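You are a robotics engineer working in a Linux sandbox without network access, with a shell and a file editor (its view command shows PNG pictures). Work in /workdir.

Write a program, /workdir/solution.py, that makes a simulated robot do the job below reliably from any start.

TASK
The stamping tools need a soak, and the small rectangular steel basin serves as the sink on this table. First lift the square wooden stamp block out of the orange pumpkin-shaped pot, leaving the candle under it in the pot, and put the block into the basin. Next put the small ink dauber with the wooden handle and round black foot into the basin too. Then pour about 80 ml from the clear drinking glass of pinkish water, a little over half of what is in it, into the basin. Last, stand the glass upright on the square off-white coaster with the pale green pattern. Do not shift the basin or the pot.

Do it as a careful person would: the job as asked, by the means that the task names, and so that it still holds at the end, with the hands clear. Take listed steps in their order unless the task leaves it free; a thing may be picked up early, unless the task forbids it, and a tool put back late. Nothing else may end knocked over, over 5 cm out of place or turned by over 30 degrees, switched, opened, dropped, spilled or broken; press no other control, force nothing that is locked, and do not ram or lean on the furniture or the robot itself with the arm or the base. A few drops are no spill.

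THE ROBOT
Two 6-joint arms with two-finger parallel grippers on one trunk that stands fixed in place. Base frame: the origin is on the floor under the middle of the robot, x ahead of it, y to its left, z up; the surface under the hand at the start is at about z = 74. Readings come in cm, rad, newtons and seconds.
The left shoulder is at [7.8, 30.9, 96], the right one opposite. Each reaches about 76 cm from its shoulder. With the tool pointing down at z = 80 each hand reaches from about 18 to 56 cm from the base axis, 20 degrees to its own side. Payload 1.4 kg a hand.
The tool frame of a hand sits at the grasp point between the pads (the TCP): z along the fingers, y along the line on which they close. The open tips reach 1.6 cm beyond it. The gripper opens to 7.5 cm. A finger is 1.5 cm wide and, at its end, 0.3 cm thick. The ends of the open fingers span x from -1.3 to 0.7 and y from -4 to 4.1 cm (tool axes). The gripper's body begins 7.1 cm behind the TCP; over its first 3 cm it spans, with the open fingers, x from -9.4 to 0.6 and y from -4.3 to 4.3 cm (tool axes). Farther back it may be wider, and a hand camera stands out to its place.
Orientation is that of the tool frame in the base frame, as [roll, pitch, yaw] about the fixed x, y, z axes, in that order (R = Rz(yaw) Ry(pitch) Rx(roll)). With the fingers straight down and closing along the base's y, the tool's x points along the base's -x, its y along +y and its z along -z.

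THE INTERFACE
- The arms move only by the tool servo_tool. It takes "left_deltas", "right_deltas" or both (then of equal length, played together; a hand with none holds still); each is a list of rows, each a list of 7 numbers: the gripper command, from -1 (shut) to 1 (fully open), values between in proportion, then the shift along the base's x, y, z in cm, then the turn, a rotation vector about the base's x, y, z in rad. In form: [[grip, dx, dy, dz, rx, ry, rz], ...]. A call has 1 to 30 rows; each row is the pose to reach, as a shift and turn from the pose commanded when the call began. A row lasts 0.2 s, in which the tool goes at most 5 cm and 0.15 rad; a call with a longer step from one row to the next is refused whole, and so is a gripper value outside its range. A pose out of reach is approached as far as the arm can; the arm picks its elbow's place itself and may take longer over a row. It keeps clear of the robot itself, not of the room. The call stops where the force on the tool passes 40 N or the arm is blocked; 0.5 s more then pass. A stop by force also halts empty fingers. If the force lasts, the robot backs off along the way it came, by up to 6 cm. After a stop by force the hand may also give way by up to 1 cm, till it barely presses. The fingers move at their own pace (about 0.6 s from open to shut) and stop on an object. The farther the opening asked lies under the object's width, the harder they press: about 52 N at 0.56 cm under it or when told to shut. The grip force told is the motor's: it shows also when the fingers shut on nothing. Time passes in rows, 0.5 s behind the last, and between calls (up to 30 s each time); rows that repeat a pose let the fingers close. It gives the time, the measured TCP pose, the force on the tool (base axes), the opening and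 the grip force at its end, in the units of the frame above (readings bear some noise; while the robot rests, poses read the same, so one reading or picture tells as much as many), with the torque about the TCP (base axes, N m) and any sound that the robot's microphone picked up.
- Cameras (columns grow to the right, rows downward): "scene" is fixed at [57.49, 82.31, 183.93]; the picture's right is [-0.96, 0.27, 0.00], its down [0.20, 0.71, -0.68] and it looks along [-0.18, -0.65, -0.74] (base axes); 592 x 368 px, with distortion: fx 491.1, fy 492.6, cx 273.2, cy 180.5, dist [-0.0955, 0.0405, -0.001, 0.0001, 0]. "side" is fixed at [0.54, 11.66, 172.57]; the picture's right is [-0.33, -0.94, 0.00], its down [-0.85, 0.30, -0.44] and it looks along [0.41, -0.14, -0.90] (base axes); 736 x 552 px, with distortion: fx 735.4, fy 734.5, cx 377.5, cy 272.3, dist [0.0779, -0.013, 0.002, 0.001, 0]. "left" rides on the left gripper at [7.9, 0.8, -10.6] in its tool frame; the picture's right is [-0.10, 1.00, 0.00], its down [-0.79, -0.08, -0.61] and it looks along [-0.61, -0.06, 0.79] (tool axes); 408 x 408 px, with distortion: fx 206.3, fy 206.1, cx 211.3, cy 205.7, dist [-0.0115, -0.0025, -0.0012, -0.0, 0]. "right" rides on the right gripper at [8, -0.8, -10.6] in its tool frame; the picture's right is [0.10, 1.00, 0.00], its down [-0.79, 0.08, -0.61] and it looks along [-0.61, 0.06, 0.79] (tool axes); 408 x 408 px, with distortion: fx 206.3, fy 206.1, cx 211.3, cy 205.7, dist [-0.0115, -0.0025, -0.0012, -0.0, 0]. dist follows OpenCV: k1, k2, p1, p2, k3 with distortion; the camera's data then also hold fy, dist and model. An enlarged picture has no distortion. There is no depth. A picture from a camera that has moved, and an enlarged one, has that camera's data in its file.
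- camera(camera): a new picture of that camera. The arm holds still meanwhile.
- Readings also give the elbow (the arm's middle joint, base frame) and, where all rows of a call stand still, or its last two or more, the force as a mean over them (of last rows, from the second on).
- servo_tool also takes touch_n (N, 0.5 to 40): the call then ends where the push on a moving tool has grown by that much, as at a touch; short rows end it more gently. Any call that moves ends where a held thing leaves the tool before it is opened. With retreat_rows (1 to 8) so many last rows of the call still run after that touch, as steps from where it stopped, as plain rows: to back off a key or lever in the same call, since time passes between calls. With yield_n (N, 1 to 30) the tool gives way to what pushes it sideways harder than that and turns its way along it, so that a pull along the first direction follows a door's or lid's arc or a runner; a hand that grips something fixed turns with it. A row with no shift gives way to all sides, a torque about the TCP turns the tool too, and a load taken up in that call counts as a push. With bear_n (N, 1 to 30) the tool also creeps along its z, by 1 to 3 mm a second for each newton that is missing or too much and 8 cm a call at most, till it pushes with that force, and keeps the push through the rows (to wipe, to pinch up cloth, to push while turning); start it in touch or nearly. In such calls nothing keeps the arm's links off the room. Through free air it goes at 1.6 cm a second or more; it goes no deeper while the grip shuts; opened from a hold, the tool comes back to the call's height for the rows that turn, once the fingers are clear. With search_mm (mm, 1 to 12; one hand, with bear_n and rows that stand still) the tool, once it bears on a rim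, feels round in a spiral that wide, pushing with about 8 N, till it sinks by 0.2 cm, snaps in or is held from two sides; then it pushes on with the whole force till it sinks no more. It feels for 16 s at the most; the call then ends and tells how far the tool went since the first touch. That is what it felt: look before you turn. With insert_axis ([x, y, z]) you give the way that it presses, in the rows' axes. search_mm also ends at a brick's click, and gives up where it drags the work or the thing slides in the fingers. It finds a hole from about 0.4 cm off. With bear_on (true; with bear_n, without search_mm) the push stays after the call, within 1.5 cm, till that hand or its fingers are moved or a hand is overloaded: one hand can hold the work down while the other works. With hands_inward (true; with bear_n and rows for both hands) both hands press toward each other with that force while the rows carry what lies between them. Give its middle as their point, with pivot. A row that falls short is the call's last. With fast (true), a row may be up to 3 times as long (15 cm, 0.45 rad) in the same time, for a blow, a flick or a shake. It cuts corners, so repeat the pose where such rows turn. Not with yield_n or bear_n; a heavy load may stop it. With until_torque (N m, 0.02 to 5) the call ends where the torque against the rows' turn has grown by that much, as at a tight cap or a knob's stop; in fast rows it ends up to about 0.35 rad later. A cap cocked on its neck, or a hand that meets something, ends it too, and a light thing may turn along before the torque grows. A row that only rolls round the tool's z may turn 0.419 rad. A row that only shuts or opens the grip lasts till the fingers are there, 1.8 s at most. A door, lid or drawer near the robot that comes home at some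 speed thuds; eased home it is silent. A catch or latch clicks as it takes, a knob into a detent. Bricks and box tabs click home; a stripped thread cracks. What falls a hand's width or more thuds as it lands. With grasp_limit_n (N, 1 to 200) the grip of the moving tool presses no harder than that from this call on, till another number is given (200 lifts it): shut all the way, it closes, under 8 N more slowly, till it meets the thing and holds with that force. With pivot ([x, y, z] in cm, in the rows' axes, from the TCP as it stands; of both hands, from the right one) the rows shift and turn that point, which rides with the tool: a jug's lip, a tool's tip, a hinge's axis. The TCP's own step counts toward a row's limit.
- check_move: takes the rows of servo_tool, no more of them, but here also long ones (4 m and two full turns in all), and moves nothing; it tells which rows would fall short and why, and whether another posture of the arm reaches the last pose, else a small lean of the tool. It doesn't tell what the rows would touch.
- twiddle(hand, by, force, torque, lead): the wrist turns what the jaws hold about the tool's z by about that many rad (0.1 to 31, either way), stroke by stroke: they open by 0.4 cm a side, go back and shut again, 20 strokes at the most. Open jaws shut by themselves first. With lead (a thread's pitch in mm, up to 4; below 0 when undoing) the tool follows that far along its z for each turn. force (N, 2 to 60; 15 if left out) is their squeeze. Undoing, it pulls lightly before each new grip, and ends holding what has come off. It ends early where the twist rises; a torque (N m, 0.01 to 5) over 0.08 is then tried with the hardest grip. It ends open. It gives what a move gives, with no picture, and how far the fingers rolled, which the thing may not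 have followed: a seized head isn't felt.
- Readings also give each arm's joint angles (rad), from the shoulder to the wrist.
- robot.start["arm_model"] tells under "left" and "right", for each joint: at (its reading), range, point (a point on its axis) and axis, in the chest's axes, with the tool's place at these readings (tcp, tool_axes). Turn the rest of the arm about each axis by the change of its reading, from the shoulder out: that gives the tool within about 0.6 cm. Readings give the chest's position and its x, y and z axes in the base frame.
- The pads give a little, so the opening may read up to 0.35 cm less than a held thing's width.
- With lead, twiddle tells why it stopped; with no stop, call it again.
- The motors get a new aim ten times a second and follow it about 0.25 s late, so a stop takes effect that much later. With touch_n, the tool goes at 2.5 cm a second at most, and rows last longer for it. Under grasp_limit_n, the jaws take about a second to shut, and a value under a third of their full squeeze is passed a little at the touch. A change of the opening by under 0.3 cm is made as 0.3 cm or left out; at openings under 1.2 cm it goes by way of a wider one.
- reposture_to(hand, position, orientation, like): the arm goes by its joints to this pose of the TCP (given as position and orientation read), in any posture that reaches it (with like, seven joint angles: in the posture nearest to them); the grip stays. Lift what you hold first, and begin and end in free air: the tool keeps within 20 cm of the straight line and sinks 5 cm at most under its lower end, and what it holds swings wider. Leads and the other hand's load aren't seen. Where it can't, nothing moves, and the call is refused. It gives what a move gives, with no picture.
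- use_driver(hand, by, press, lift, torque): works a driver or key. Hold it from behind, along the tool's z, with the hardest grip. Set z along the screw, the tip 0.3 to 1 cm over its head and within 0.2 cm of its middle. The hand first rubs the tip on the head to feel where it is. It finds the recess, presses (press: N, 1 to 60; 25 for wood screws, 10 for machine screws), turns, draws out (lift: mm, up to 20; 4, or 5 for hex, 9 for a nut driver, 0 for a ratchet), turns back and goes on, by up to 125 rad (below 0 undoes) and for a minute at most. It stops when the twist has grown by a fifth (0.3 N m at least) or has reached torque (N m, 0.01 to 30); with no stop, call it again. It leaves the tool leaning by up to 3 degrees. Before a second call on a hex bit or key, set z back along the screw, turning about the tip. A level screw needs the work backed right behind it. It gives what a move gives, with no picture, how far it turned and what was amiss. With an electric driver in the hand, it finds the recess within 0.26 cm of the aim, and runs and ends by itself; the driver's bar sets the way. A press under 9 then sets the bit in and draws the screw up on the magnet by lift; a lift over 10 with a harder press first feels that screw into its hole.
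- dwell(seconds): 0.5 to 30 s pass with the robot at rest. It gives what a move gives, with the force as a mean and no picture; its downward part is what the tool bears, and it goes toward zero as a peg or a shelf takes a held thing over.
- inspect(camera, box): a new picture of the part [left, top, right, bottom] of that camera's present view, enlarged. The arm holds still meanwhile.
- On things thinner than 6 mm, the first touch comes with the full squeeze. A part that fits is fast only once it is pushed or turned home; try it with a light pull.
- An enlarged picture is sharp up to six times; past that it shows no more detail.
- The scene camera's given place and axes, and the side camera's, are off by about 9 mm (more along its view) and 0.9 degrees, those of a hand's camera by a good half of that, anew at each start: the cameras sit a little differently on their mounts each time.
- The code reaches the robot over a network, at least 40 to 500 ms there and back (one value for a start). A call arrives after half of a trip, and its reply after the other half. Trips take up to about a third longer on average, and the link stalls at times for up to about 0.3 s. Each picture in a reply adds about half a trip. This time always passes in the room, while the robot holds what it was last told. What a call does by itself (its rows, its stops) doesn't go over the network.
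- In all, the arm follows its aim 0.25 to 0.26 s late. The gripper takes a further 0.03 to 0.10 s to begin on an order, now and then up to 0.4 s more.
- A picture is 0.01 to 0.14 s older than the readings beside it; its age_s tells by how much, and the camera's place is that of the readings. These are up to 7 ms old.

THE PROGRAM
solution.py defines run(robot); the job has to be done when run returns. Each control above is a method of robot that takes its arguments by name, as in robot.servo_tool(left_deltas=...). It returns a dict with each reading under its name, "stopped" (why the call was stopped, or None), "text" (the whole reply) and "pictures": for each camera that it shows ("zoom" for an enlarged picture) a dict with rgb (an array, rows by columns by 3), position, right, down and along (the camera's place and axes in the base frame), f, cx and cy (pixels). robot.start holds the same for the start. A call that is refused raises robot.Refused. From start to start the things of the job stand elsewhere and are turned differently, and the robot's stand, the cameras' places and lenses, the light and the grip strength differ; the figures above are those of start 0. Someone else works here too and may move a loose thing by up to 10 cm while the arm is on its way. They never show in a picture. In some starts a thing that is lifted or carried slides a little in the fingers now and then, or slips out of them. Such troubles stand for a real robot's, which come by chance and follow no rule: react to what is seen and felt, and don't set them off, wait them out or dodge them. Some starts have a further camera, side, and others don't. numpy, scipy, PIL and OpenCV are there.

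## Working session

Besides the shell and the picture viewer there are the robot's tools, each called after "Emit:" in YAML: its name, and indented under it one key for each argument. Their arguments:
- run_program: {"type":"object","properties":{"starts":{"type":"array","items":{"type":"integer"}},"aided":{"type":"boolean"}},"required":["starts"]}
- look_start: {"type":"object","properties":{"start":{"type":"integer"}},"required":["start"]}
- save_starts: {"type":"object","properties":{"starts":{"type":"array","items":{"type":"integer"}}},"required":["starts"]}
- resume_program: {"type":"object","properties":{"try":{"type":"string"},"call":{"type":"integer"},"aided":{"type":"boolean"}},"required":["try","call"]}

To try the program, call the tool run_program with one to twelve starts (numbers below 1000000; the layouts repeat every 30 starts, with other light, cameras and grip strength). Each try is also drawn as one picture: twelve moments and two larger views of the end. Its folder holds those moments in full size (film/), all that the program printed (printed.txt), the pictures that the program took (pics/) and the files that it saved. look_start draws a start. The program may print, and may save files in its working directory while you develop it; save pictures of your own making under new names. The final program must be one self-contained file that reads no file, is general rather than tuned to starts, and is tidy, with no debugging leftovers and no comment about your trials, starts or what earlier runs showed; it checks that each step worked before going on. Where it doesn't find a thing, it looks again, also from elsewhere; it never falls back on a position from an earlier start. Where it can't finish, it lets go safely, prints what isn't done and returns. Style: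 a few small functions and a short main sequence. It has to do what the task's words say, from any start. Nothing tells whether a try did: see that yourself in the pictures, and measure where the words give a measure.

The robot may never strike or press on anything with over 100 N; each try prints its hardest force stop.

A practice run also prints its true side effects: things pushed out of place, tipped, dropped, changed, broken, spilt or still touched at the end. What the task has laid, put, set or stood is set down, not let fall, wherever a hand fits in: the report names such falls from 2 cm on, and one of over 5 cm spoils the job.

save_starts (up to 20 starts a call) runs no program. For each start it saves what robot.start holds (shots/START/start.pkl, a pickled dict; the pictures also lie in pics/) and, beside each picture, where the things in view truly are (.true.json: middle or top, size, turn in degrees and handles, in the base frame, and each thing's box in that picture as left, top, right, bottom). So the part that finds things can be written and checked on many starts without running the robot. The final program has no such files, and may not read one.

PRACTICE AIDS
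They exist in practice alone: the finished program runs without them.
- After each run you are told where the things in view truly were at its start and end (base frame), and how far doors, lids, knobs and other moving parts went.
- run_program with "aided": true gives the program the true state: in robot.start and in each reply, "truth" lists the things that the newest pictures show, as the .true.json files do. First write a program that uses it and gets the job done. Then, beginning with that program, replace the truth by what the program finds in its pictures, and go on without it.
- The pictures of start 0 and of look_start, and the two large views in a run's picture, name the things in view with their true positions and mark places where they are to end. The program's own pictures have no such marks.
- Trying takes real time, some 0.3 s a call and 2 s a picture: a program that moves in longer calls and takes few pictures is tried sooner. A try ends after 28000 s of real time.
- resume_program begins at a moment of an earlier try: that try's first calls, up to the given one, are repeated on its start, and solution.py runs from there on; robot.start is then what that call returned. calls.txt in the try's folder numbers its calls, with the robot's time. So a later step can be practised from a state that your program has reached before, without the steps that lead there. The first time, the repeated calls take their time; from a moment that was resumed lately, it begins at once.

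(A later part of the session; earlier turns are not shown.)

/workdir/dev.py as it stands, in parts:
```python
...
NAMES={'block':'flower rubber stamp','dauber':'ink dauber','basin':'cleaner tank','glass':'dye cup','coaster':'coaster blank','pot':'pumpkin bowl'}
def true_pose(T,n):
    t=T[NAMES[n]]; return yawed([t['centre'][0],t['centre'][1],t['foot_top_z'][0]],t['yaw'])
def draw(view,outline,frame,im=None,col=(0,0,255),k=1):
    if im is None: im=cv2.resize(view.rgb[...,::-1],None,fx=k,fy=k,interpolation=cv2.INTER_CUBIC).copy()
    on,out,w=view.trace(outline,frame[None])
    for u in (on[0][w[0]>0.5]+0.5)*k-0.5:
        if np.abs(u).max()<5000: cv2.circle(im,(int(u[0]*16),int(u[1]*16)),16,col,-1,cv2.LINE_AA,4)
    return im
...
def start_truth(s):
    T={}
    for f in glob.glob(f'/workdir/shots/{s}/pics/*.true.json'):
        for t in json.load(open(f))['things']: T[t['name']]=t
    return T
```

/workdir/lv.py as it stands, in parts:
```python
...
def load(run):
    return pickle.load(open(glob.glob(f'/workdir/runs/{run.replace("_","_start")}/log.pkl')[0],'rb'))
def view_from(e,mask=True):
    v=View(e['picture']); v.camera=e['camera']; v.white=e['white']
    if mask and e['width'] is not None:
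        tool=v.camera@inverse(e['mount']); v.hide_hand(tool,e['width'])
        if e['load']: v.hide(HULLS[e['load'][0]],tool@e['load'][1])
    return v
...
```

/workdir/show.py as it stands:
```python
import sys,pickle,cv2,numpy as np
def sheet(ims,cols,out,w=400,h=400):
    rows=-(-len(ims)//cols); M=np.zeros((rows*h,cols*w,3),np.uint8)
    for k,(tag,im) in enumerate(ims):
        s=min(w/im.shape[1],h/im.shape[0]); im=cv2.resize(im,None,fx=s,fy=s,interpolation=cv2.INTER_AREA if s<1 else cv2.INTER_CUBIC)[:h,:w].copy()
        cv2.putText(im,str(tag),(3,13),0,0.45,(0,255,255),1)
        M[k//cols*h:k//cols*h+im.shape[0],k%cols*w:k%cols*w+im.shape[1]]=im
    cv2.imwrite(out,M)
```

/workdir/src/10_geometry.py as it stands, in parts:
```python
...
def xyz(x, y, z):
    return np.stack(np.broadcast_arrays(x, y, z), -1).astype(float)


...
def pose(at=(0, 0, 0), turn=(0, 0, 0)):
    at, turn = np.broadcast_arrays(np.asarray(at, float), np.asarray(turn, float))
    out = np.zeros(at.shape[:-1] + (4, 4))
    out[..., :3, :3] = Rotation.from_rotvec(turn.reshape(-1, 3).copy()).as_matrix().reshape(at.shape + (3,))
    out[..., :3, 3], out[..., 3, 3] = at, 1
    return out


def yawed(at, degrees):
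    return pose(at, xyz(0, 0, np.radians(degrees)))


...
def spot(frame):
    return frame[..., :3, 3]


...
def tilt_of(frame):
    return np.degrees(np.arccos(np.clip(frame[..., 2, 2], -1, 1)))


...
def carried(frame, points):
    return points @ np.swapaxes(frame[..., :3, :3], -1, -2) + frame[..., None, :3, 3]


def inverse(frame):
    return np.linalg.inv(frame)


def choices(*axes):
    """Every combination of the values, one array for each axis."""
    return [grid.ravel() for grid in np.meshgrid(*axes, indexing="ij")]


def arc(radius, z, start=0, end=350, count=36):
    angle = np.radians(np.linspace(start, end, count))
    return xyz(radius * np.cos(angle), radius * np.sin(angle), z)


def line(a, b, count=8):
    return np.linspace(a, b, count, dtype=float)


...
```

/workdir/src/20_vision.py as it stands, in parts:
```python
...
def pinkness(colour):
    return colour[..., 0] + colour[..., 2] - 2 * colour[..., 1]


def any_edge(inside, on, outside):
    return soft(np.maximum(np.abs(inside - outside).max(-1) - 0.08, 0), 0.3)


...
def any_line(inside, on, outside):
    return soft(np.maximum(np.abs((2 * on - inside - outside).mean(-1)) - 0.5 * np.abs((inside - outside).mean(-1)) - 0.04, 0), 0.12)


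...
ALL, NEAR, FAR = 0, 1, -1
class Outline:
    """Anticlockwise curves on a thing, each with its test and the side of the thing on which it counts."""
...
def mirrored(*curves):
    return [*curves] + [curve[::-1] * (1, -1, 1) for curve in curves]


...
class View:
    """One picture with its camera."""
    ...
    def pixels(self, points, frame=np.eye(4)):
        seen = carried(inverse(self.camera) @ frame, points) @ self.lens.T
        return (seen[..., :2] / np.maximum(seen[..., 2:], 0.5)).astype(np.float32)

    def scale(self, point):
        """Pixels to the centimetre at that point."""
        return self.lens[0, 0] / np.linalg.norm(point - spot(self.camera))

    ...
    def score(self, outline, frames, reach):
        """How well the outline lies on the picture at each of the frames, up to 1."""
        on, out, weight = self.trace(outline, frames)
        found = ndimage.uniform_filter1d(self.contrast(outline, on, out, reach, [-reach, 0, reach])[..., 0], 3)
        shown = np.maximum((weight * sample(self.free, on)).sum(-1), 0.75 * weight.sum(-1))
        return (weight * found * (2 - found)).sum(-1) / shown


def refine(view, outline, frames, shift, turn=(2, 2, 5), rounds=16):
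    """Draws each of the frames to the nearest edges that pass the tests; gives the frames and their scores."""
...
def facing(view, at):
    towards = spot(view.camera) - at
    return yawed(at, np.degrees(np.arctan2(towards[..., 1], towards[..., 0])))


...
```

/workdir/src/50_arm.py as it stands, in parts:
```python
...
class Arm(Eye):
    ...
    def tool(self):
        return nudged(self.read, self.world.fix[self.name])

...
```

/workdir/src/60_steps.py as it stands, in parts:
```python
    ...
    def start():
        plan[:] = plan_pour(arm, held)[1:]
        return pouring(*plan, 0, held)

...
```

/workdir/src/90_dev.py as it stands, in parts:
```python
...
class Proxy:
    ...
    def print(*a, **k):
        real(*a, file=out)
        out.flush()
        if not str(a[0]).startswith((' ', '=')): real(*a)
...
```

View /workdir/v/a.png

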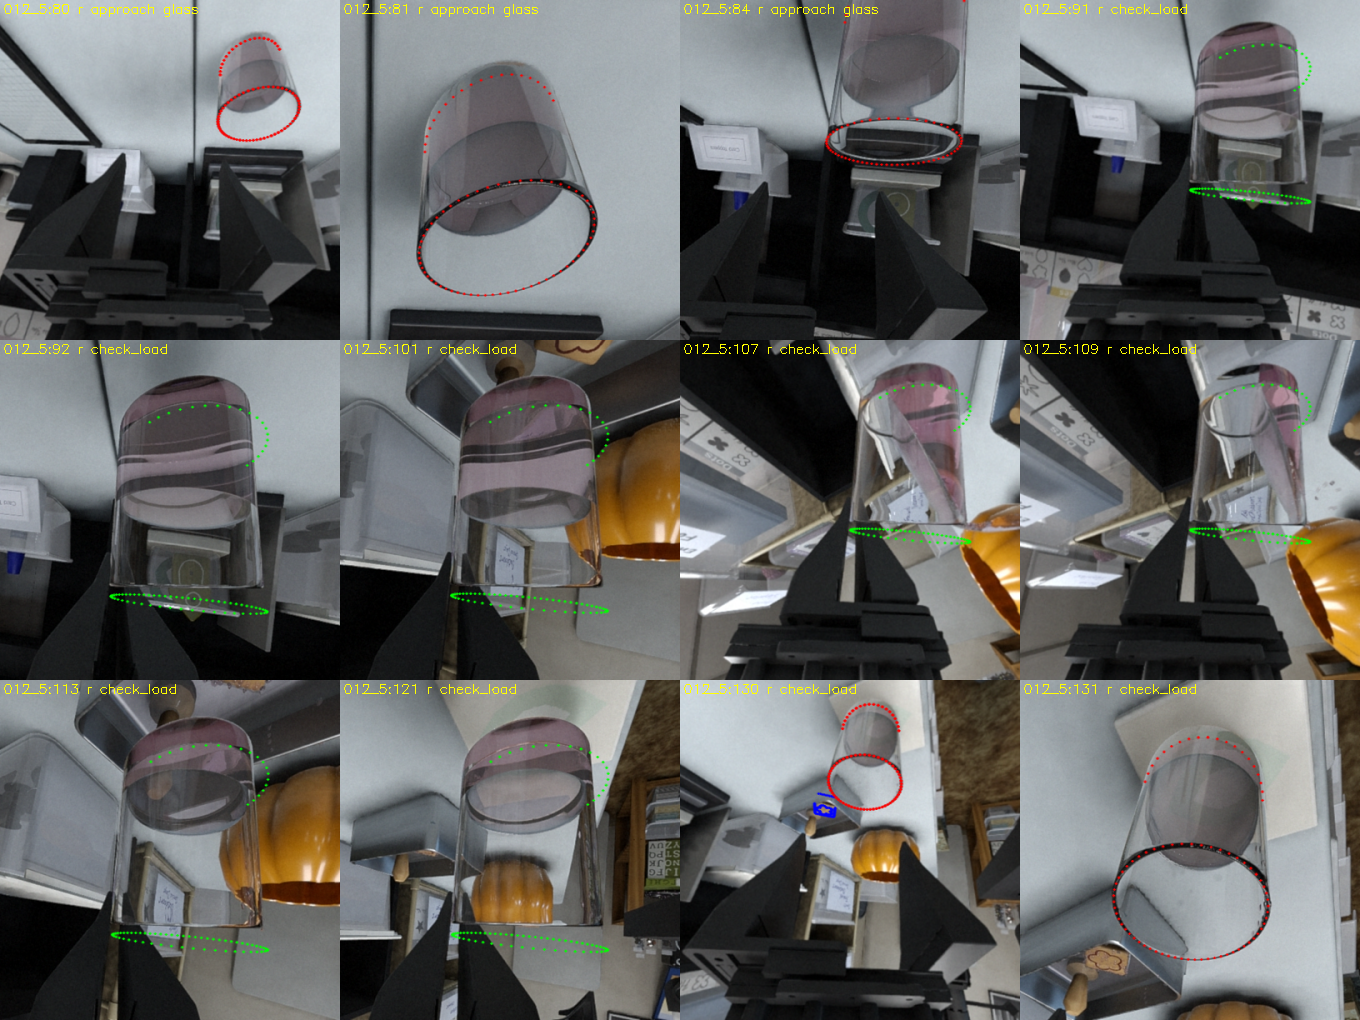

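```bash
cd /workdir && cat > f1.py <<'E'
from dev import *
ims=[]
for s in range(40):
    S=pickle.load(open(f'shots/{s}/start.pkl','rb')); T=start_truth(s); o=f'{s:2d}'
    for c in ('scene','side'):
        p=S['pictures'].get(c)
        if p is None: continue
        o+=f" {c} {np.round(p['position'])} f{p['f']:.0f} {p['rgb'].shape[:2]}"
    o+=' | '+' '.join('%s(%.0f %.0f %.0f)'%(n[0],*spot(true_pose(T,n))[:2],T[NAMES[n]]['yaw']) for n in ('basin','glass','coaster','dauber','pot'))
    print(o)
    if s<12:
        v=View(S['pictures']['scene']); ims.append((s,v.rgb[...,::-1]))
sheet(ims,4,'v/a.png',340,240)
E
python f1.py
```

```text
 0 scene [ 57.  82. 184.] f491 (368, 592) side [  1.  12. 173.] f735 (552, 736) | b(47 -6 -110) g(52 -22 -3) c(34 -23 143) d(36 -1 146) p(42 20 0)
 1 scene [ 56. -60. 141.] f411 (368, 592) side [ 42.  34. 172.] f735 (552, 736) | b(50 0 0) g(51 -26 -131) c(39 -23 -86) d(49 -9 -46) p(42 20 0)
 2 scene [ 43.  69. 135.] f486 (368, 592) side [ 36.  22. 171.] f539 (552, 736) | b(60 1 -98) g(68 -24 46) c(49 -20 -7) d(41 -4 53) p(47 25 0)
 3 scene [ 37.  62. 131.] f491 (368, 592) side [ 25.   1. 206.] f735 (552, 736) | b(48 -8 -110) g(56 -28 -158) c(32 -28 -89) d(32 -14 1) p(42 15 0)
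 4 scene [ 48. -66. 147.] f405 (368, 592) side [ 46.  19. 171.] f674 (552, 736) | b(56 1 -108) g(61 -19 -28) c(40 -27 -135) d(39 -3 -79) p(42 20 0)
 5 scene [ 52.  71. 142.] f491 (368, 592) side [ 34.  18. 178.] f726 (552, 736) | b(50 -6 10) g(50 -30 155) c(34 -17 90) d(45 -16 -95) p(42 15 0)
 6 scene [ 56. -49. 158.] f373 (368, 592) side [ 25.  18. 176.] f566 (552, 736) | b(56 -9 -65) g(55 -29 31) c(37 -20 125) d(40 -8 -178) p(42 15 0)
 7 scene [ 47.  79. 187.] f491 (368, 592) side [ 34.  -4. 181.] f512 (552, 736) | b(53 -7 105) g(60 -35 14) c(40 -26 -64) d(41 -15 165) p(42 15 0)
 8 scene [ -14. -121.  194.] f491 (368, 592) side [ 47. -17. 181.] f582 (552, 736) | b(58 -9 -87) g(52 -36 58) c(35 -37 90) d(47 -14 129) p(42 15 0)
 9 scene [ 40.  63. 134.] f484 (368, 592) side [ 41.  -5. 173.] f594 (552, 736) | b(53 -5 68) g(56 -22 -61) c(37 -30 161) d(32 -12 -14) p(42 20 0)
10 scene [ 43.  59. 142.] f447 (368, 592) side [ 42. -30. 172.] f543 (552, 736) | b(46 -5 -155) g(56 -32 53) c(40 -30 -49) d(38 7 75) p(42 20 0)
11 scene [ 40. -59. 133.] f414 (368, 592) side [ 15.  23. 171.] f624 (552, 736) | b(48 1 178) g(62 -12 104) c(47 -13 -135) d(35 -9 108) p(42 20 0)
12 scene [ 24. -66. 143.] f373 (368, 592) side [ 51. -13. 173.] f508 (552, 736) | b(48 8 -175) g(61 -25 -145) c(38 -28 -167) d(32 1 -33) p(42 25 0)
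13 scene [ 41. -48. 166.] f384 (368, 592) side [ 36.  38. 176.] f683 (552, 736) | b(56 -5 104) g(64 -31 -62) c(38 -22 42) d(45 8 -93) p(47 20 0)
14 scene [ 67.  69. 144.] f491 (368, 592) side [ 20.  20. 175.] f660 (552, 736) | b(53 1 -12) g(54 -15 -71) c(35 -17 -168) d(39 -8 150) p(42 20 0)
15 scene [ 45.  60. 144.] f454 (368, 592) side [ 54. -31. 173.] f679 (552, 736) | b(55 -1 12) g(61 -23 -72) c(46 -32 -128) d(41 0 -155) p(42 20 0)
16 scene [ 57. -58. 145.] f392 (368, 592) side [ 42.  29. 167.] f597 (552, 736) | b(48 9 177) g(57 -25 9) c(39 -23 -67) d(42 -5 -53) p(42 25 0)
17 scene [ 53.  88. 179.] f491 (368, 592) side [ 14.  13. 180.] f632 (552, 736) | b(52 -10 -179) g(50 -24 138) c(33 -34 -72) d(39 -8 87) p(42 15 0)
18 scene [ 54. -57. 153.] f421 (368, 592) side [ 62.  27. 176.] f659 (552, 736) | b(55 1 158) g(58 -13 47) c(40 -27 -77) d(42 5 58) p(47 20 0)
19 scene [ 58.  71. 149.] f491 (368, 592) side [ 38.  -7. 183.] f429 (552, 736) | b(63 -4 88) g(59 -20 149) c(42 -34 -70) d(46 -1 114) p(47 15 0)
20 scene [ 49.  68. 154.] f491 (368, 592) side [  7.  21. 171.] f646 (552, 736) | b(53 2 95) g(58 -16 -113) c(35 -13 -82) d(33 -3 -51) p(42 20 0)
21 scene [ 56. -57. 142.] f417 (368, 592) side [ 14.  45. 205.] f735 (552, 736) | b(56 -2 106) g(59 -20 -158) c(41 -19 40) d(39 7 79) p(42 20 0)
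22 scene [ 36.  63. 159.] f491 (368, 592) side [ 48.  -7. 177.] f585 (552, 736) | b(59 3 -90) g(58 -17 -132) c(39 -22 -127) d(35 4 49) p(42 20 0)
23 scene [ 56.  62. 156.] f491 (368, 592) side [ 14.  21. 176.] f523 (552, 736) | b(36 1 -162) g(59 -31 -27) c(36 -21 92) d(44 -10 -125) p(42 20 0)
24 scene [ 29. -85. 168.] f491 (368, 592) side [  9.  20. 172.] f634 (552, 736) | b(58 -4 -17) g(68 -21 155) c(49 -17 0) d(36 -1 86) p(47 15 0)
25 scene [ 53.  88. 165.] f491 (368, 592) side [ 50.   6. 169.] f651 (552, 736) | b(50 -3 -103) g(61 -17 86) c(37 -11 -5) d(35 1 160) p(42 25 0)
26 scene [ 43.  82. 134.] f491 (368, 592) side [ 37.  32. 175.] f735 (552, 736) | b(57 -6 154) g(66 -22 -86) c(41 -23 170) d(44 -1 -166) p(47 15 0)
27 scene [ 49.  73. 147.] f491 (368, 592) side [ 17.  14. 172.] f662 (552, 736) | b(53 0 170) g(55 -16 -142) c(40 -15 173) d(52 10 81) p(47 25 0)
28 scene [ 46.  61. 143.] f458 (368, 592) side [ 55. -17. 175.] f735 (552, 736) | b(55 -3 79) g(62 -17 -96) c(41 -31 -1) d(45 -10 -104) p(42 20 0)
29 scene [ 38. -64. 136.] f390 (368, 592) side [ 53.   7. 178.] f586 (552, 736) | b(56 4 -134) g(66 -15 -4) c(41 -20 -142) d(36 -9 -91) p(47 25 0)
30 scene [ 47. -90. 163.] f491 (368, 592) side [ 22.   8. 178.] f553 (552, 736) | b(47 -6 -110) g(52 -22 -3) c(34 -23 143) d(36 -1 146) p(42 20 0)
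31 scene [ 44. -91. 162.] f491 (368, 592) side [ 59. -12. 172.] f610 (552, 736) | b(50 0 0) g(51 -26 -131) c(39 -23 -86) d(49 -9 -46) p(42 20 0)
32 scene [ 35. -65. 139.] f416 (368, 592) side [ 46.   2. 180.] f461 (552, 736) | b(60 1 -98) g(68 -24 46) c(49 -20 -7) d(41 -4 53) p(47 25 0)
33 scene [ 54.  63. 152.] f491 (368, 592) side [  9.  13. 174.] f645 (552, 736) | b(48 -8 -110) g(56 -28 -158) c(32 -28 -89) d(32 -14 1) p(42 15 0)
34 scene [ 51. -61. 153.] f410 (368, 592) side [ 46.   2. 175.] f635 (552, 736) | b(56 1 -108) g(61 -19 -28) c(40 -27 -135) d(39 -3 -79) p(42 20 0)
35 scene [ 42. -67. 141.] f407 (368, 592) side [ 38.   7. 179.] f735 (552, 736) | b(50 -6 10) g(50 -30 155) c(34 -17 90) d(45 -16 -95) p(42 15 0)
36 scene [ 57.  60. 131.] f491 (368, 592) side [ 36.  14. 170.] f601 (552, 736) | b(56 -9 -65) g(55 -29 31) c(37 -20 125) d(40 -8 -178) p(42 15 0)
37 scene [ 42.  49. 153.] f455 (368, 592) side [ 46. -54. 203.] f735 (552, 736) | b(53 -7 105) g(60 -35 14) c(40 -26 -64) d(41 -15 165) p(42 15 0)
38 scene [ 19.  48. 166.] f343 (368, 592) side [ 44. -23. 180.] f541 (552, 736) | b(58 -9 -87) g(52 -36 58) c(35 -37 90) d(47 -14 129) p(42 15 0)
39 scene [ 40.  76. 174.] f491 (368, 592) side [ 55.  16. 168.] f604 (552, 736) | b(53 -5 68) g(56 -22 -61) c(37 -30 161) d(32 -12 -14) p(42 20 0)
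```

View /workdir/v/a.png

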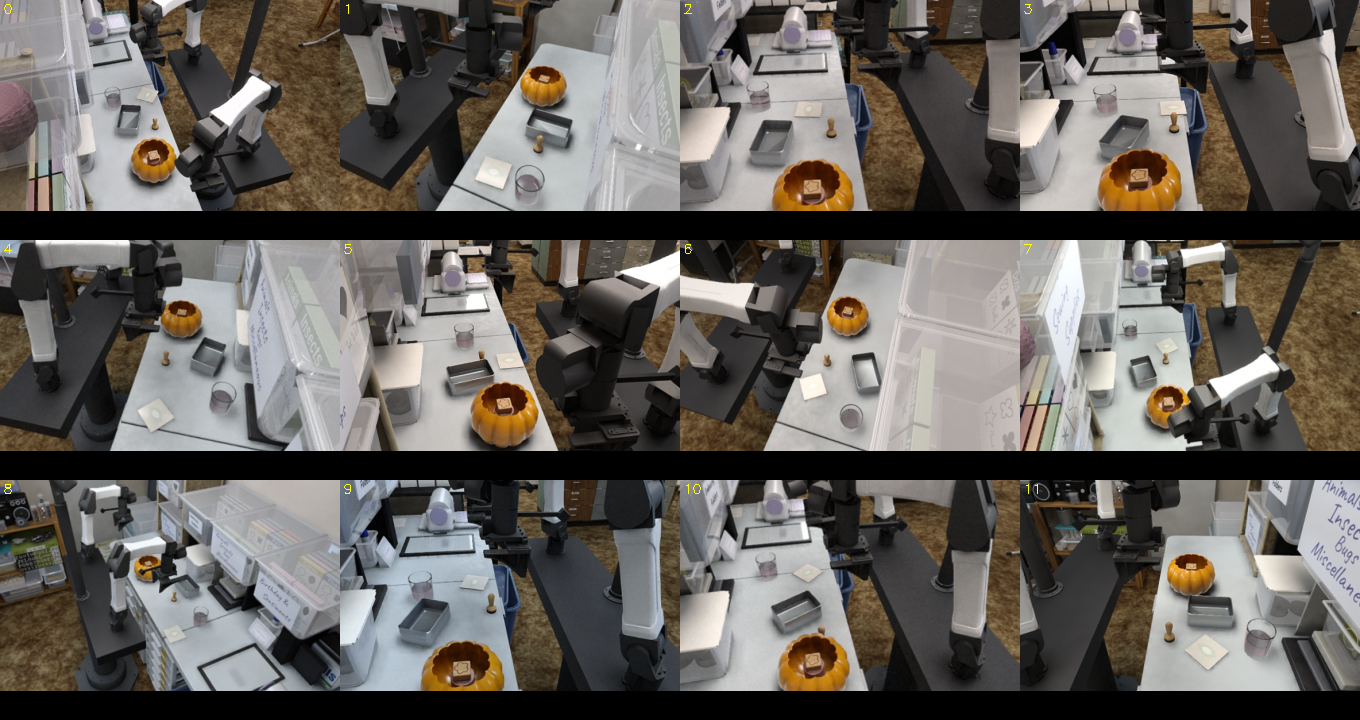

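```bash
cd /workdir && cat > f2.py <<'E'
from lv import *
ims=[]
for r in ('012_7','012_8','012_9','012_11'):
    L=[e for e in load(r) if e['load'] and e['load'][0]=='glass' and e['picture']['f']>210 and e['step'].startswith('check')]
    for e in L:
        p=np.degrees(np.arccos(-(inverse(e['load'][1]))[2,2]))
        ims.append((f"{r}:{e['n']} p{p:.0f}",e['picture']['rgb'][...,::-1]))
sheet(ims,4,'v/a.png',340,340)
E
python f2.py
```

```text
(no output)
```

View /workdir/v/a.png

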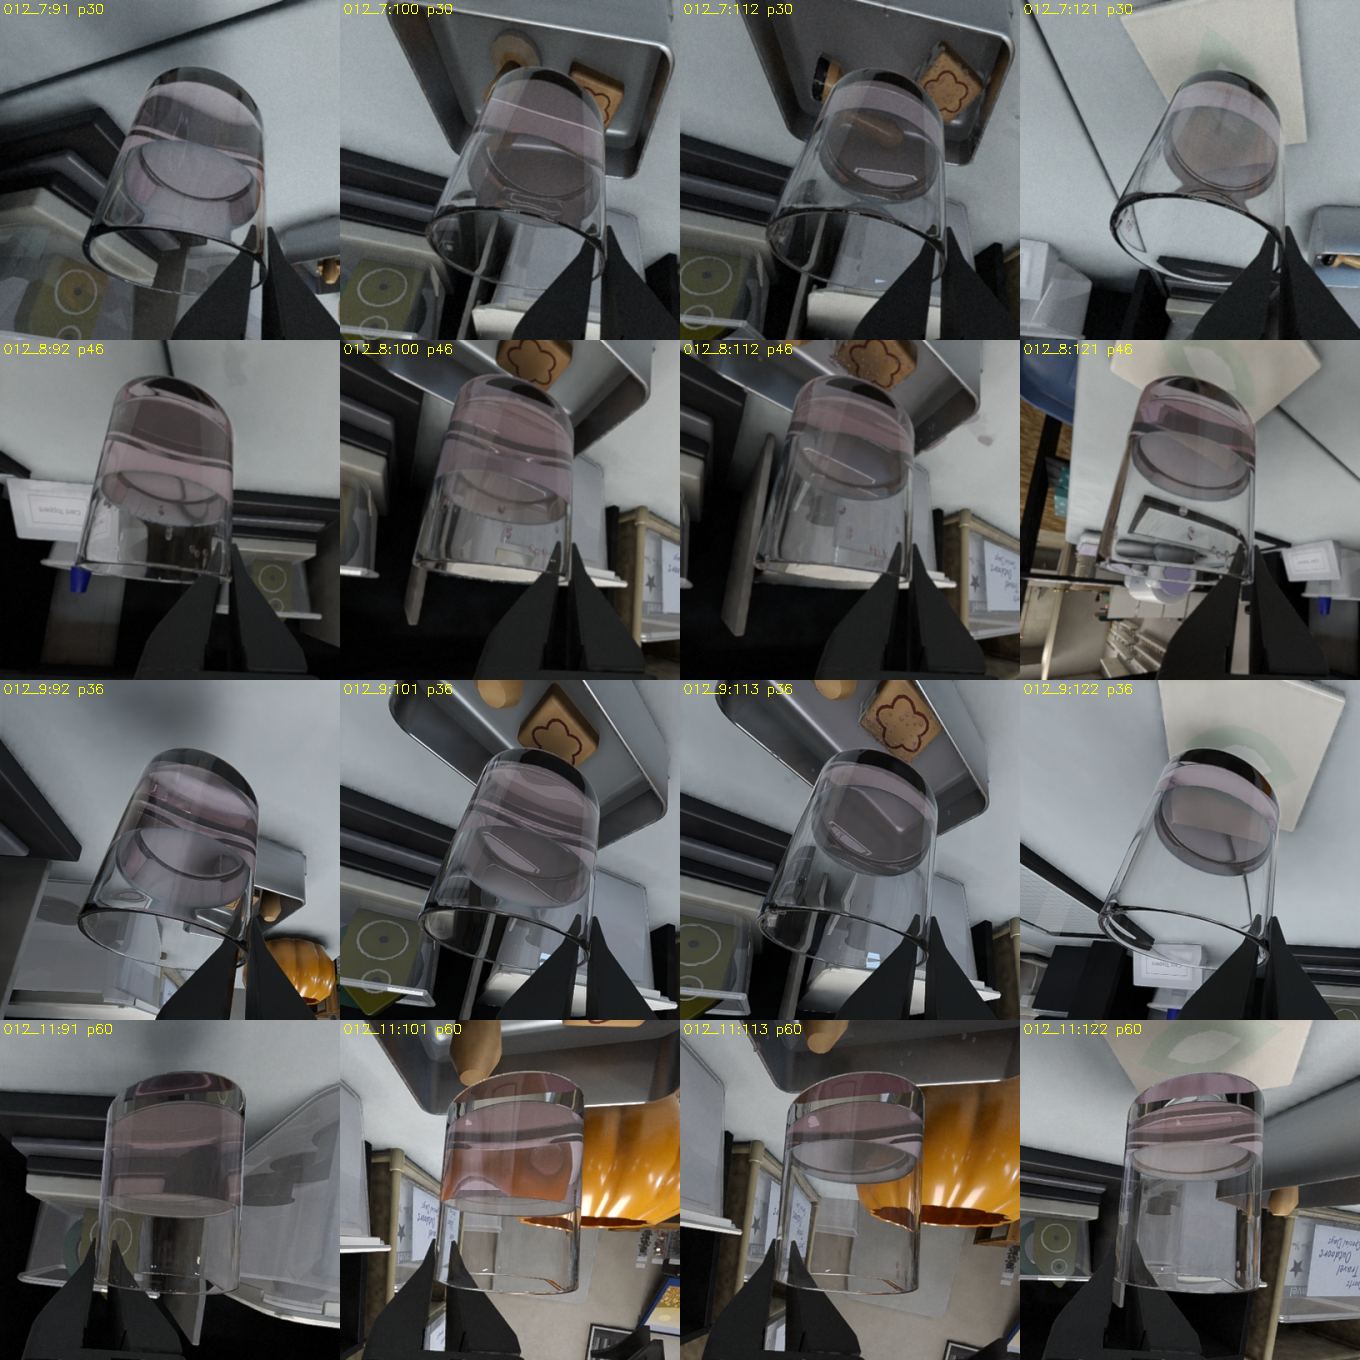

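```bash
cd /workdir && cat > f2.py <<'E'
from lv import *
ims=[]
for r,n,b in (('012_9',122,(90,50,350,370)),('012_11',122,(100,40,330,360)),):
    e=[e for e in load(r) if e['n']==n][0]
    im=e['picture']['rgb'][b[1]:b[3],b[0]:b[2],::-1]; print(e['picture']['f'])
    ims.append((f"{r}:{e['n']}",cv2.convertScaleAbs(im,alpha=1.25)))
sheet(ims,2,'v/a.png',680,840)
E
python f2.py; python - <<'E'
import json,glob
for t in json.load(open('/workdir/shots/0/pics/000_scene.true.json'))['things']:
    if t['name'] in('dye cup','ink dauber'): print(t)
E
```

```text
318.8
289.7
{'name': 'ink dauber', 'centre': [35.7, -0.9, 77.5], 'size': [3.4, 3.4, 7.0], 'yaw': 146.0, 'tilt': 0, 'foot_top_z': [74.0, 81.0], 'box': [264, 204, 276, 226]}
{'name': 'dye cup', 'centre': [52.4, -21.5, 78.6], 'size': [8.0, 7.8, 9.2], 'yaw': -3.0, 'tilt': 0, 'foot_top_z': [74.0, 83.2], 'box': [182, 151, 211, 191]}
```

View /workdir/v/a.png

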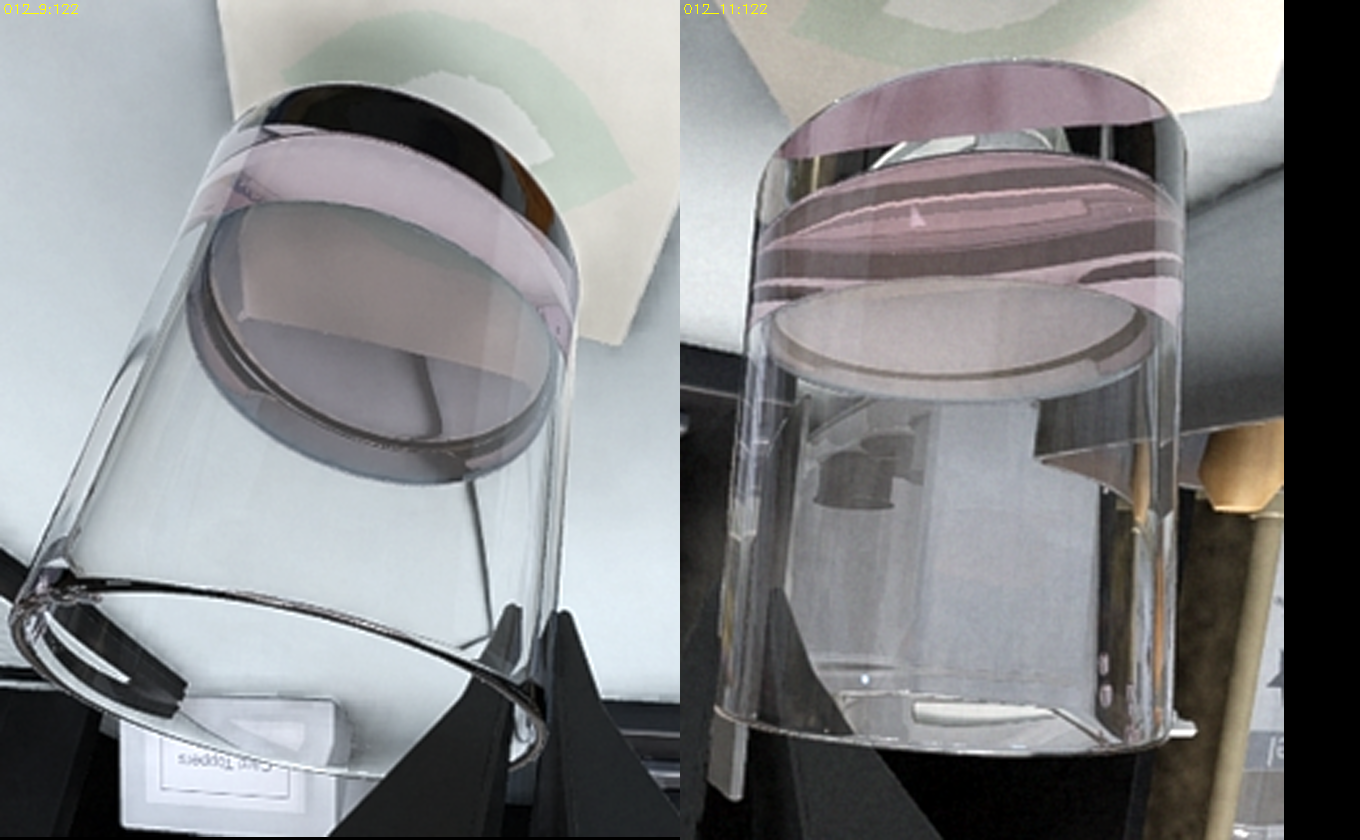

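```bash
cd /workdir && cat > f3.py <<'E'
from lv import *
from scipy.optimize import least_squares
# hand-marked points in the two enlargements
A=dict(run='012_9',n=122,o=(90,50),k=680/260,x0=0,
 rim=[(20,620),(80,585),(200,595),(300,612),(400,645),(500,685),(540,735),(350,776),(250,758),(150,725),(60,680)],
 base=[(240,115),(290,92),(350,84),(420,100),(490,140),(550,200),(575,255)],
 floor=[(240,145),(290,133),(350,136),(420,156),(490,198),(540,245)],
 side=[(215,150),(150,290),(100,400),(40,540),(577,330),(568,450),(558,600)],
 near=[(230,207),(300,200),(380,218),(460,255),(520,300),(555,345)],far=[(190,310),(220,380),(290,440),(370,475),(440,484),(510,465),(555,420)])
B=dict(run='012_11',n=122,o=(100,40),k=840/320,x0=680,
 rim=[(720,712),(880,738),(1000,752),(1100,750),(1172,735)],
 base=[(770,160),(820,115),(900,80),(1000,60),(1080,66),(1150,95),(1183,130)],
 floor=[(790,212),(860,178),(940,158),(1020,151),(1100,160),(1150,185)],
 side=[(757,200),(745,340),(730,500),(1187,170),(1184,330),(1178,520),(1174,680)],
 near=[(790,308),(860,286),(950,277),(1040,279),(1110,292)],far=[(780,360),(850,388),(950,401),(1050,396),(1130,372)])
D=[]
for P in (A,B):
    e=[e for e in load(P['run']) if e['n']==P['n']][0]; v=view_from(e,False); f0=v.camera@inverse(e['mount'])@e['load'][1]
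    s=spot(inverse(f0)@v.camera); f0=f0@yawed((0,0,0),np.degrees(np.arctan2(s[1],s[0])))
    D.append((v,f0,{k:(np.array(P[k])-(P['x0'],0)+.5)/P['k']-.5+P['o'] for k in ('rim','base','floor','side','near','far')},e))
def dist(px,curve):
    a,b=curve[:-1],curve[1:]; t=np.clip(((px[:,None]-a)*(b-a)).sum(-1)/((b-a)**2).sum(-1),0,1)
    return np.linalg.norm(px[:,None]-a-t[...,None]*(b-a),axis=-1).min(1)
def pix(v,pts,f):
    s=carried(inverse(v.camera)@f,pts)@v.lens.T; return s[:,:2]/s[:,2:]
def res(p):
    rb,zf,wall=p[:3]; r=lambda z:rb+(3.95-rb)*z/9.2; out=[]
    for i,(v,f0,P,e) in enumerate(D):
        q=p[3+8*i:11+8*i]; f=f0@pose(q[:3],[q[3],q[4],0])
        out+=[dist(P['rim'],pix(v,arc(3.85,9.1,0,360,120),f)),dist(P['base'],pix(v,arc(rb-.05,0.05,-110,110,80),f)),dist(P['floor'],pix(v,arc(r(zf)-wall,zf,-110,110,80),f))]
        out.append(np.min([dist(P['side'],pix(v,line((rb*.25,s*rb*.968,0),(3.95*.25,s*3.95*.968,9.2)),f)) for s in (1,-1)],0))
        w=f@pose((0,0,q[5]),(q[6],q[7],0))
        out+=[dist(P['near'],pix(v,arc(r(q[5])-wall,0,-110,110,80),w)),dist(P['far'],pix(v,arc(r(q[5])-wall,0,70,290,80),w))]
    return np.concatenate(out)
r=least_squares(res,[3.6,1.2,.2]+[0,0,0,0,0,3,0,0]*2,diff_step=None,x_scale=[1]*3+[1,1,1,.1,.1,1,.1,.1]*2); print(r.x[:3],r.x[3:].reshape(2,8)*[1,1,1,57,57,1,57,57],np.sqrt((r.fun**2).mean()))
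for i,(v,f0,P,e) in enumerate(D):
    q=r.x[3+8*i:11+8*i]; f=f0@pose(q[:3],[q[3],q[4],0]); h=e['mount']@inverse(v.camera)@f; print('rim in tool',carried(h,np.array([[0,0,9.2]])),'axis',h[:3,2],'tilt',tilt_of(f),e['truth']['dye cup']['tilt'],tilt_of(f@pose(turn=(q[6],q[7],0))))
E
python f3.py
```

```text
[3.5  1.13 0.17] [[-0.52 -0.18  0.08 -2.92  1.25  2.45 -1.98 -2.2 ]
 [-0.47  0.63 -0.16  3.26  2.72  2.58 -3.3  -2.83]] 1.278079064140233
rim in tool [[-0.48 -3.67 -0.47]] axis [-0.55 -0.06 -0.83] tilt 1.7402124240536596 1 4.24120062590615
rim in tool [[-0.51  3.52 -0.83]] axis [-0.83  0.05 -0.55] tilt 3.676152951241828 3 0.0
```

```bash
cd /workdir && cat > f4.py <<'E'
from lv import *
from multiprocessing import Pool
def line_or_edge(i,o,u): return np.maximum(any_edge(i,o,u),any_line(i,o,u))
def wall(z): return 3.5+0.049*z
def mk(detail=0.1):
  return Outline(detail,(line_or_edge,ALL,[arc(3.85,9.1,0,352,45)]),(any_edge,ALL,[arc(3.47,0.05,-72,72,24),arc(3.4,1.13,-55,55,16)]),
   (line_or_edge,ALL,mirrored(line((0.85,3.83,8.6),(0.78,3.46,1),14))))
G=mk()
def fit(v,tool,held,G=G):
    dx,dz,a=choices([-.7,0,.7],[-1,-.5,0,.5,1],[-8,-4,0,4,8])
    f=tool@pose(turn=xyz(0,np.radians(a),0))@held
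    s=spot(inverse(f)@v.camera); f=f@yawed((0,0,0),np.degrees(np.arctan2(s[:,1],s[:,0])))@pose(xyz(dx,0,dz))
    fr,sc=refine(v,G,f,0.35,(2.5,2.5,0.1)); return fr,sc
def ring(v,f,zs=np.arange(1.3,7.5,0.03),tilts=(-3,0,3)):
    O=Outline(0.07,(any_edge,ALL,[arc(1,0,-60,60,25),arc(1,0,125,235,25)]))
    out=[]
    a,b=choices(tilts,tilts); reach=max(1.4,0.07*v.scale(spot(f)))
    for z in zs:
        c=carried(f,np.array([[0,0,z]]))[0]; r=wall(z)-0.17
        out.append(v.score(O,facing(v,c)@pose(turn=np.radians(xyz(a,b,0)))@np.diag([r,r,1,1]),reach).max())
    return zs,np.array(out)
def vol(z): r0,r1=wall(1.13)-.17,wall(z)-.17; return np.pi*(z-1.13)*(r0*r0+r0*r1+r1*r1)/3
def one(r):
    o=[];ims=[]
    for e in load(r):
        if e['load'] and e['load'][0]=='glass' and e['picture']['f']>210 and e['step'].startswith('check'):
            v=view_from(dict(e,load=None)); tool=v.camera@inverse(e['mount']); fr,sc=fit(v,tool,e['load'][1]); f=fr[np.argmax(sc)]
            far=[s for g,s in zip(fr,sc) if np.linalg.norm(carried(g,np.array([[0,0,0],[0,0,9.]]))-carried(f,np.array([[0,0,0],[0,0,9.]])),axis=1).max()>0.5]
            h=inverse(tool)@f; zs,ss=ring(v,f); z=zs[np.argmax(ss)]; sec=np.where(abs(zs-z)>.25,ss,0)
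            t=e['truth'].get('dye cup',{}).get('tilt',-1)
            o.append('%s %3d sc %.2f/%.2f rim %s pitch %.1f roll %.1f (was %.1f) tilt %.1f/%d  z %.2f (%.2f; %.2f at %.2f) %.0f ml'%(r,e['n'],sc.max(),max(far,default=0),carried(h,np.array([[0,0,9.2]]))[0],np.degrees(np.arctan2(-h[0,2],-h[2,2])),np.degrees(h[1,2]),np.degrees(np.arctan2(-e['load'][1][0,2],-e['load'][1][2,2])),tilt_of(f),t,z,ss.max(),sec.max(),zs[np.argmax(sec)],vol(z)))
            im=draw(v,G,f); c=carried(f,np.array([[0,0,z]]))[0]
            for u in v.pixels(arc(wall(z)-.17,0),pose(c)): cv2.circle(im,(int(u[0]+.5),int(u[1]+.5)),1,(0,255,0),-1)
            ims.append((f"{r}:{e['n']}",im))
    return o,ims
if __name__=='__main__':
    I=[]
    for o,ims in Pool(2).imap(one,sys.argv[1:]): print('\n'.join(o)); I+=ims
    sheet(I[:16],4,'v/a.png',340,340)
E
time python f4.py 012_7 012_8 012_9 012_11 012_5 009_1 009_3 009_5 009_7
```

```text
012_7  91 sc 0.82/0.71 rim [-0.8  -3.67 -0.95] pitch 30.1 roll -0.2 (was 29.9) tilt 1.0/1  z 5.02 (0.48; 0.46 at 2.11) 148 ml
012_7 100 sc 0.74/0.63 rim [-0.51 -3.64 -0.58] pitch 27.4 roll -0.5 (was 29.9) tilt 2.3/1  z 5.23 (0.40; 0.38 at 4.96) 157 ml
012_7 112 sc 0.73/0.66 rim [-0.5  -3.66 -0.62] pitch 27.0 roll -0.2 (was 29.9) tilt 3.9/2  z 3.01 (0.52; 0.48 at 2.74) 70 ml
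012_7 121 sc 0.77/0.61 rim [-0.38 -3.66 -0.05] pitch 25.1 roll -0.5 (was 29.9) tilt 4.1/4  z 3.19 (0.42; 0.40 at 2.92) 76 ml
012_8  92 sc 0.75/0.59 rim [-0.72 -3.55 -0.46] pitch 42.7 roll 0.9 (was 45.8) tilt 2.0/1  z 4.99 (0.48; 0.47 at 3.22) 147 ml
012_8 100 sc 0.73/0.64 rim [-0.56 -3.63 -0.71] pitch 41.9 roll -0.7 (was 45.8) tilt 3.6/2  z 3.16 (0.37; 0.30 at 2.89) 75 ml
012_8 112 sc 0.64/0.63 rim [-0.71 -3.74 -0.43] pitch 43.1 roll -0.7 (was 45.8) tilt 2.1/1  z 2.98 (0.34; 0.33 at 1.54) 68 ml
012_8 121 sc 0.68/0.66 rim [-0.66 -3.66 -0.42] pitch 42.3 roll -0.7 (was 45.8) tilt 2.5/1  z 2.92 (0.55; 0.50 at 6.94) 66 ml
012_9  92 sc 0.79/0.75 rim [-0.53 -3.72 -0.39] pitch 33.5 roll -3.7 (was 35.6) tilt 3.7/5  z 2.95 (0.50; 0.44 at 6.25) 67 ml
012_9 101 sc 0.78/0.69 rim [-0.51 -3.73 -0.34] pitch 33.6 roll -3.6 (was 35.6) tilt 1.6/1  z 4.90 (0.38; 0.37 at 6.31) 143 ml
012_9 113 sc 0.76/0.67 rim [-0.51 -3.76 -0.38] pitch 33.3 roll -3.6 (was 35.6) tilt 5.5/5  z 2.47 (0.57; 0.44 at 1.30) 49 ml
012_9 122 sc 0.70/0.65 rim [-0.57 -3.85 -0.14] pitch 34.1 roll -4.7 (was 35.6) tilt 2.8/1  z 1.30 (0.61; 0.60 at 2.53) 6 ml
012_11  91 sc 0.70/0.64 rim [-0.54  3.39 -0.81] pitch 57.5 roll 2.3 (was 60.1) tilt 3.2/4  z 4.96 (0.45; 0.34 at 5.23) 146 ml
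012_11 101 sc 0.70/0.60 rim [-0.5   3.37 -0.82] pitch 57.4 roll 1.9 (was 60.1) tilt 2.8/3  z 4.93 (0.49; 0.38 at 5.23) 144 ml
012_11 113 sc 0.73/0.60 rim [-0.51  3.31 -0.79] pitch 57.4 roll 0.9 (was 60.1) tilt 4.9/7  z 2.68 (0.63; 0.44 at 2.14) 57 ml
012_11 122 sc 0.72/0.63 rim [-0.46  3.34 -1.09] pitch 55.2 roll 1.8 (was 60.1) tilt 4.5/3  z 2.53 (0.48; 0.47 at 1.75) 51 ml
012_5  92 sc 0.75/0.57 rim [-0.23  3.65 -0.1 ] pitch 49.0 roll 3.1 (was 50.6) tilt 3.6/7  z 4.99 (0.71; 0.55 at 4.72) 147 ml
012_5 101 sc 0.75/0.55 rim [-0.23  3.67 -0.15] pitch 49.0 roll 3.1 (was 50.6) tilt 3.2/6  z 4.96 (0.56; 0.38 at 3.01) 146 ml
012_5 113 sc 0.75/0.59 rim [-0.28  3.66 -0.14] pitch 49.0 roll 2.4 (was 50.6) tilt 6.1/9  z 2.44 (0.61; 0.37 at 1.30) 48 ml
012_5 121 sc 0.72/0.52 rim [-0.37  3.61  0.17] pitch 49.9 roll 2.1 (was 50.6) tilt 0.5/4  z 1.75 (0.51; 0.49 at 1.36) 23 ml




real	0m6.482s
user	0m10.053s
sys	0m0.688s
```

View /workdir/v/a.png

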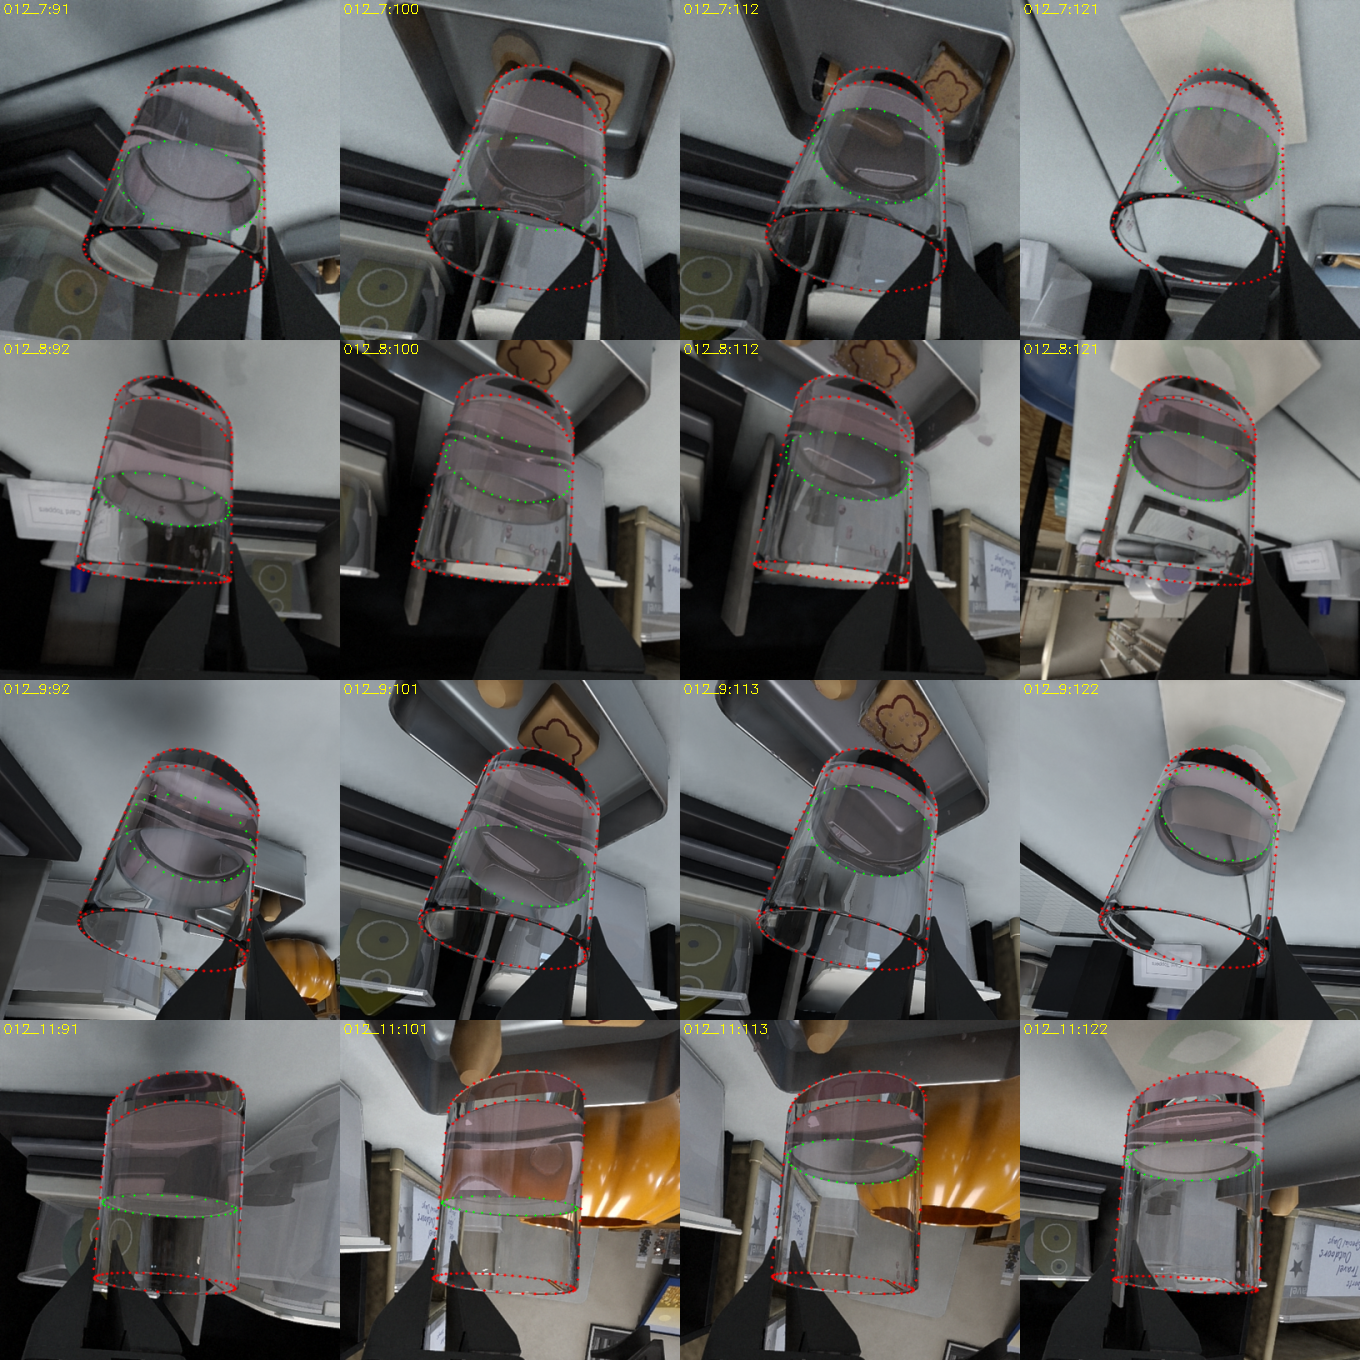

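```bash
cd /workdir && cat > f2.py <<'E'
from lv import *
ims=[]
for r in ('012_7','012_8','012_9','012_11'):
    L=[e for e in load(r) if e['load'] and e['load'][0]=='glass' and e['picture']['f']>210 and e['step'].startswith('check')]
    for e in L[:3]:
        c=np.log(cv2.GaussianBlur(e['picture']['rgb'].astype(np.float32),(0,0),1.2)+10)-e['white']
        im=np.clip((pinkness(c)+0.1)*600,0,255).astype(np.uint8)[40:370,70:360]
        ims.append((f"{r}:{e['n']}",cv2.cvtColor(im,cv2.COLOR_GRAY2BGR)))
sheet(ims,6,'v/a.png',225,256)
E
python f2.py
```

```text
(no output)
```

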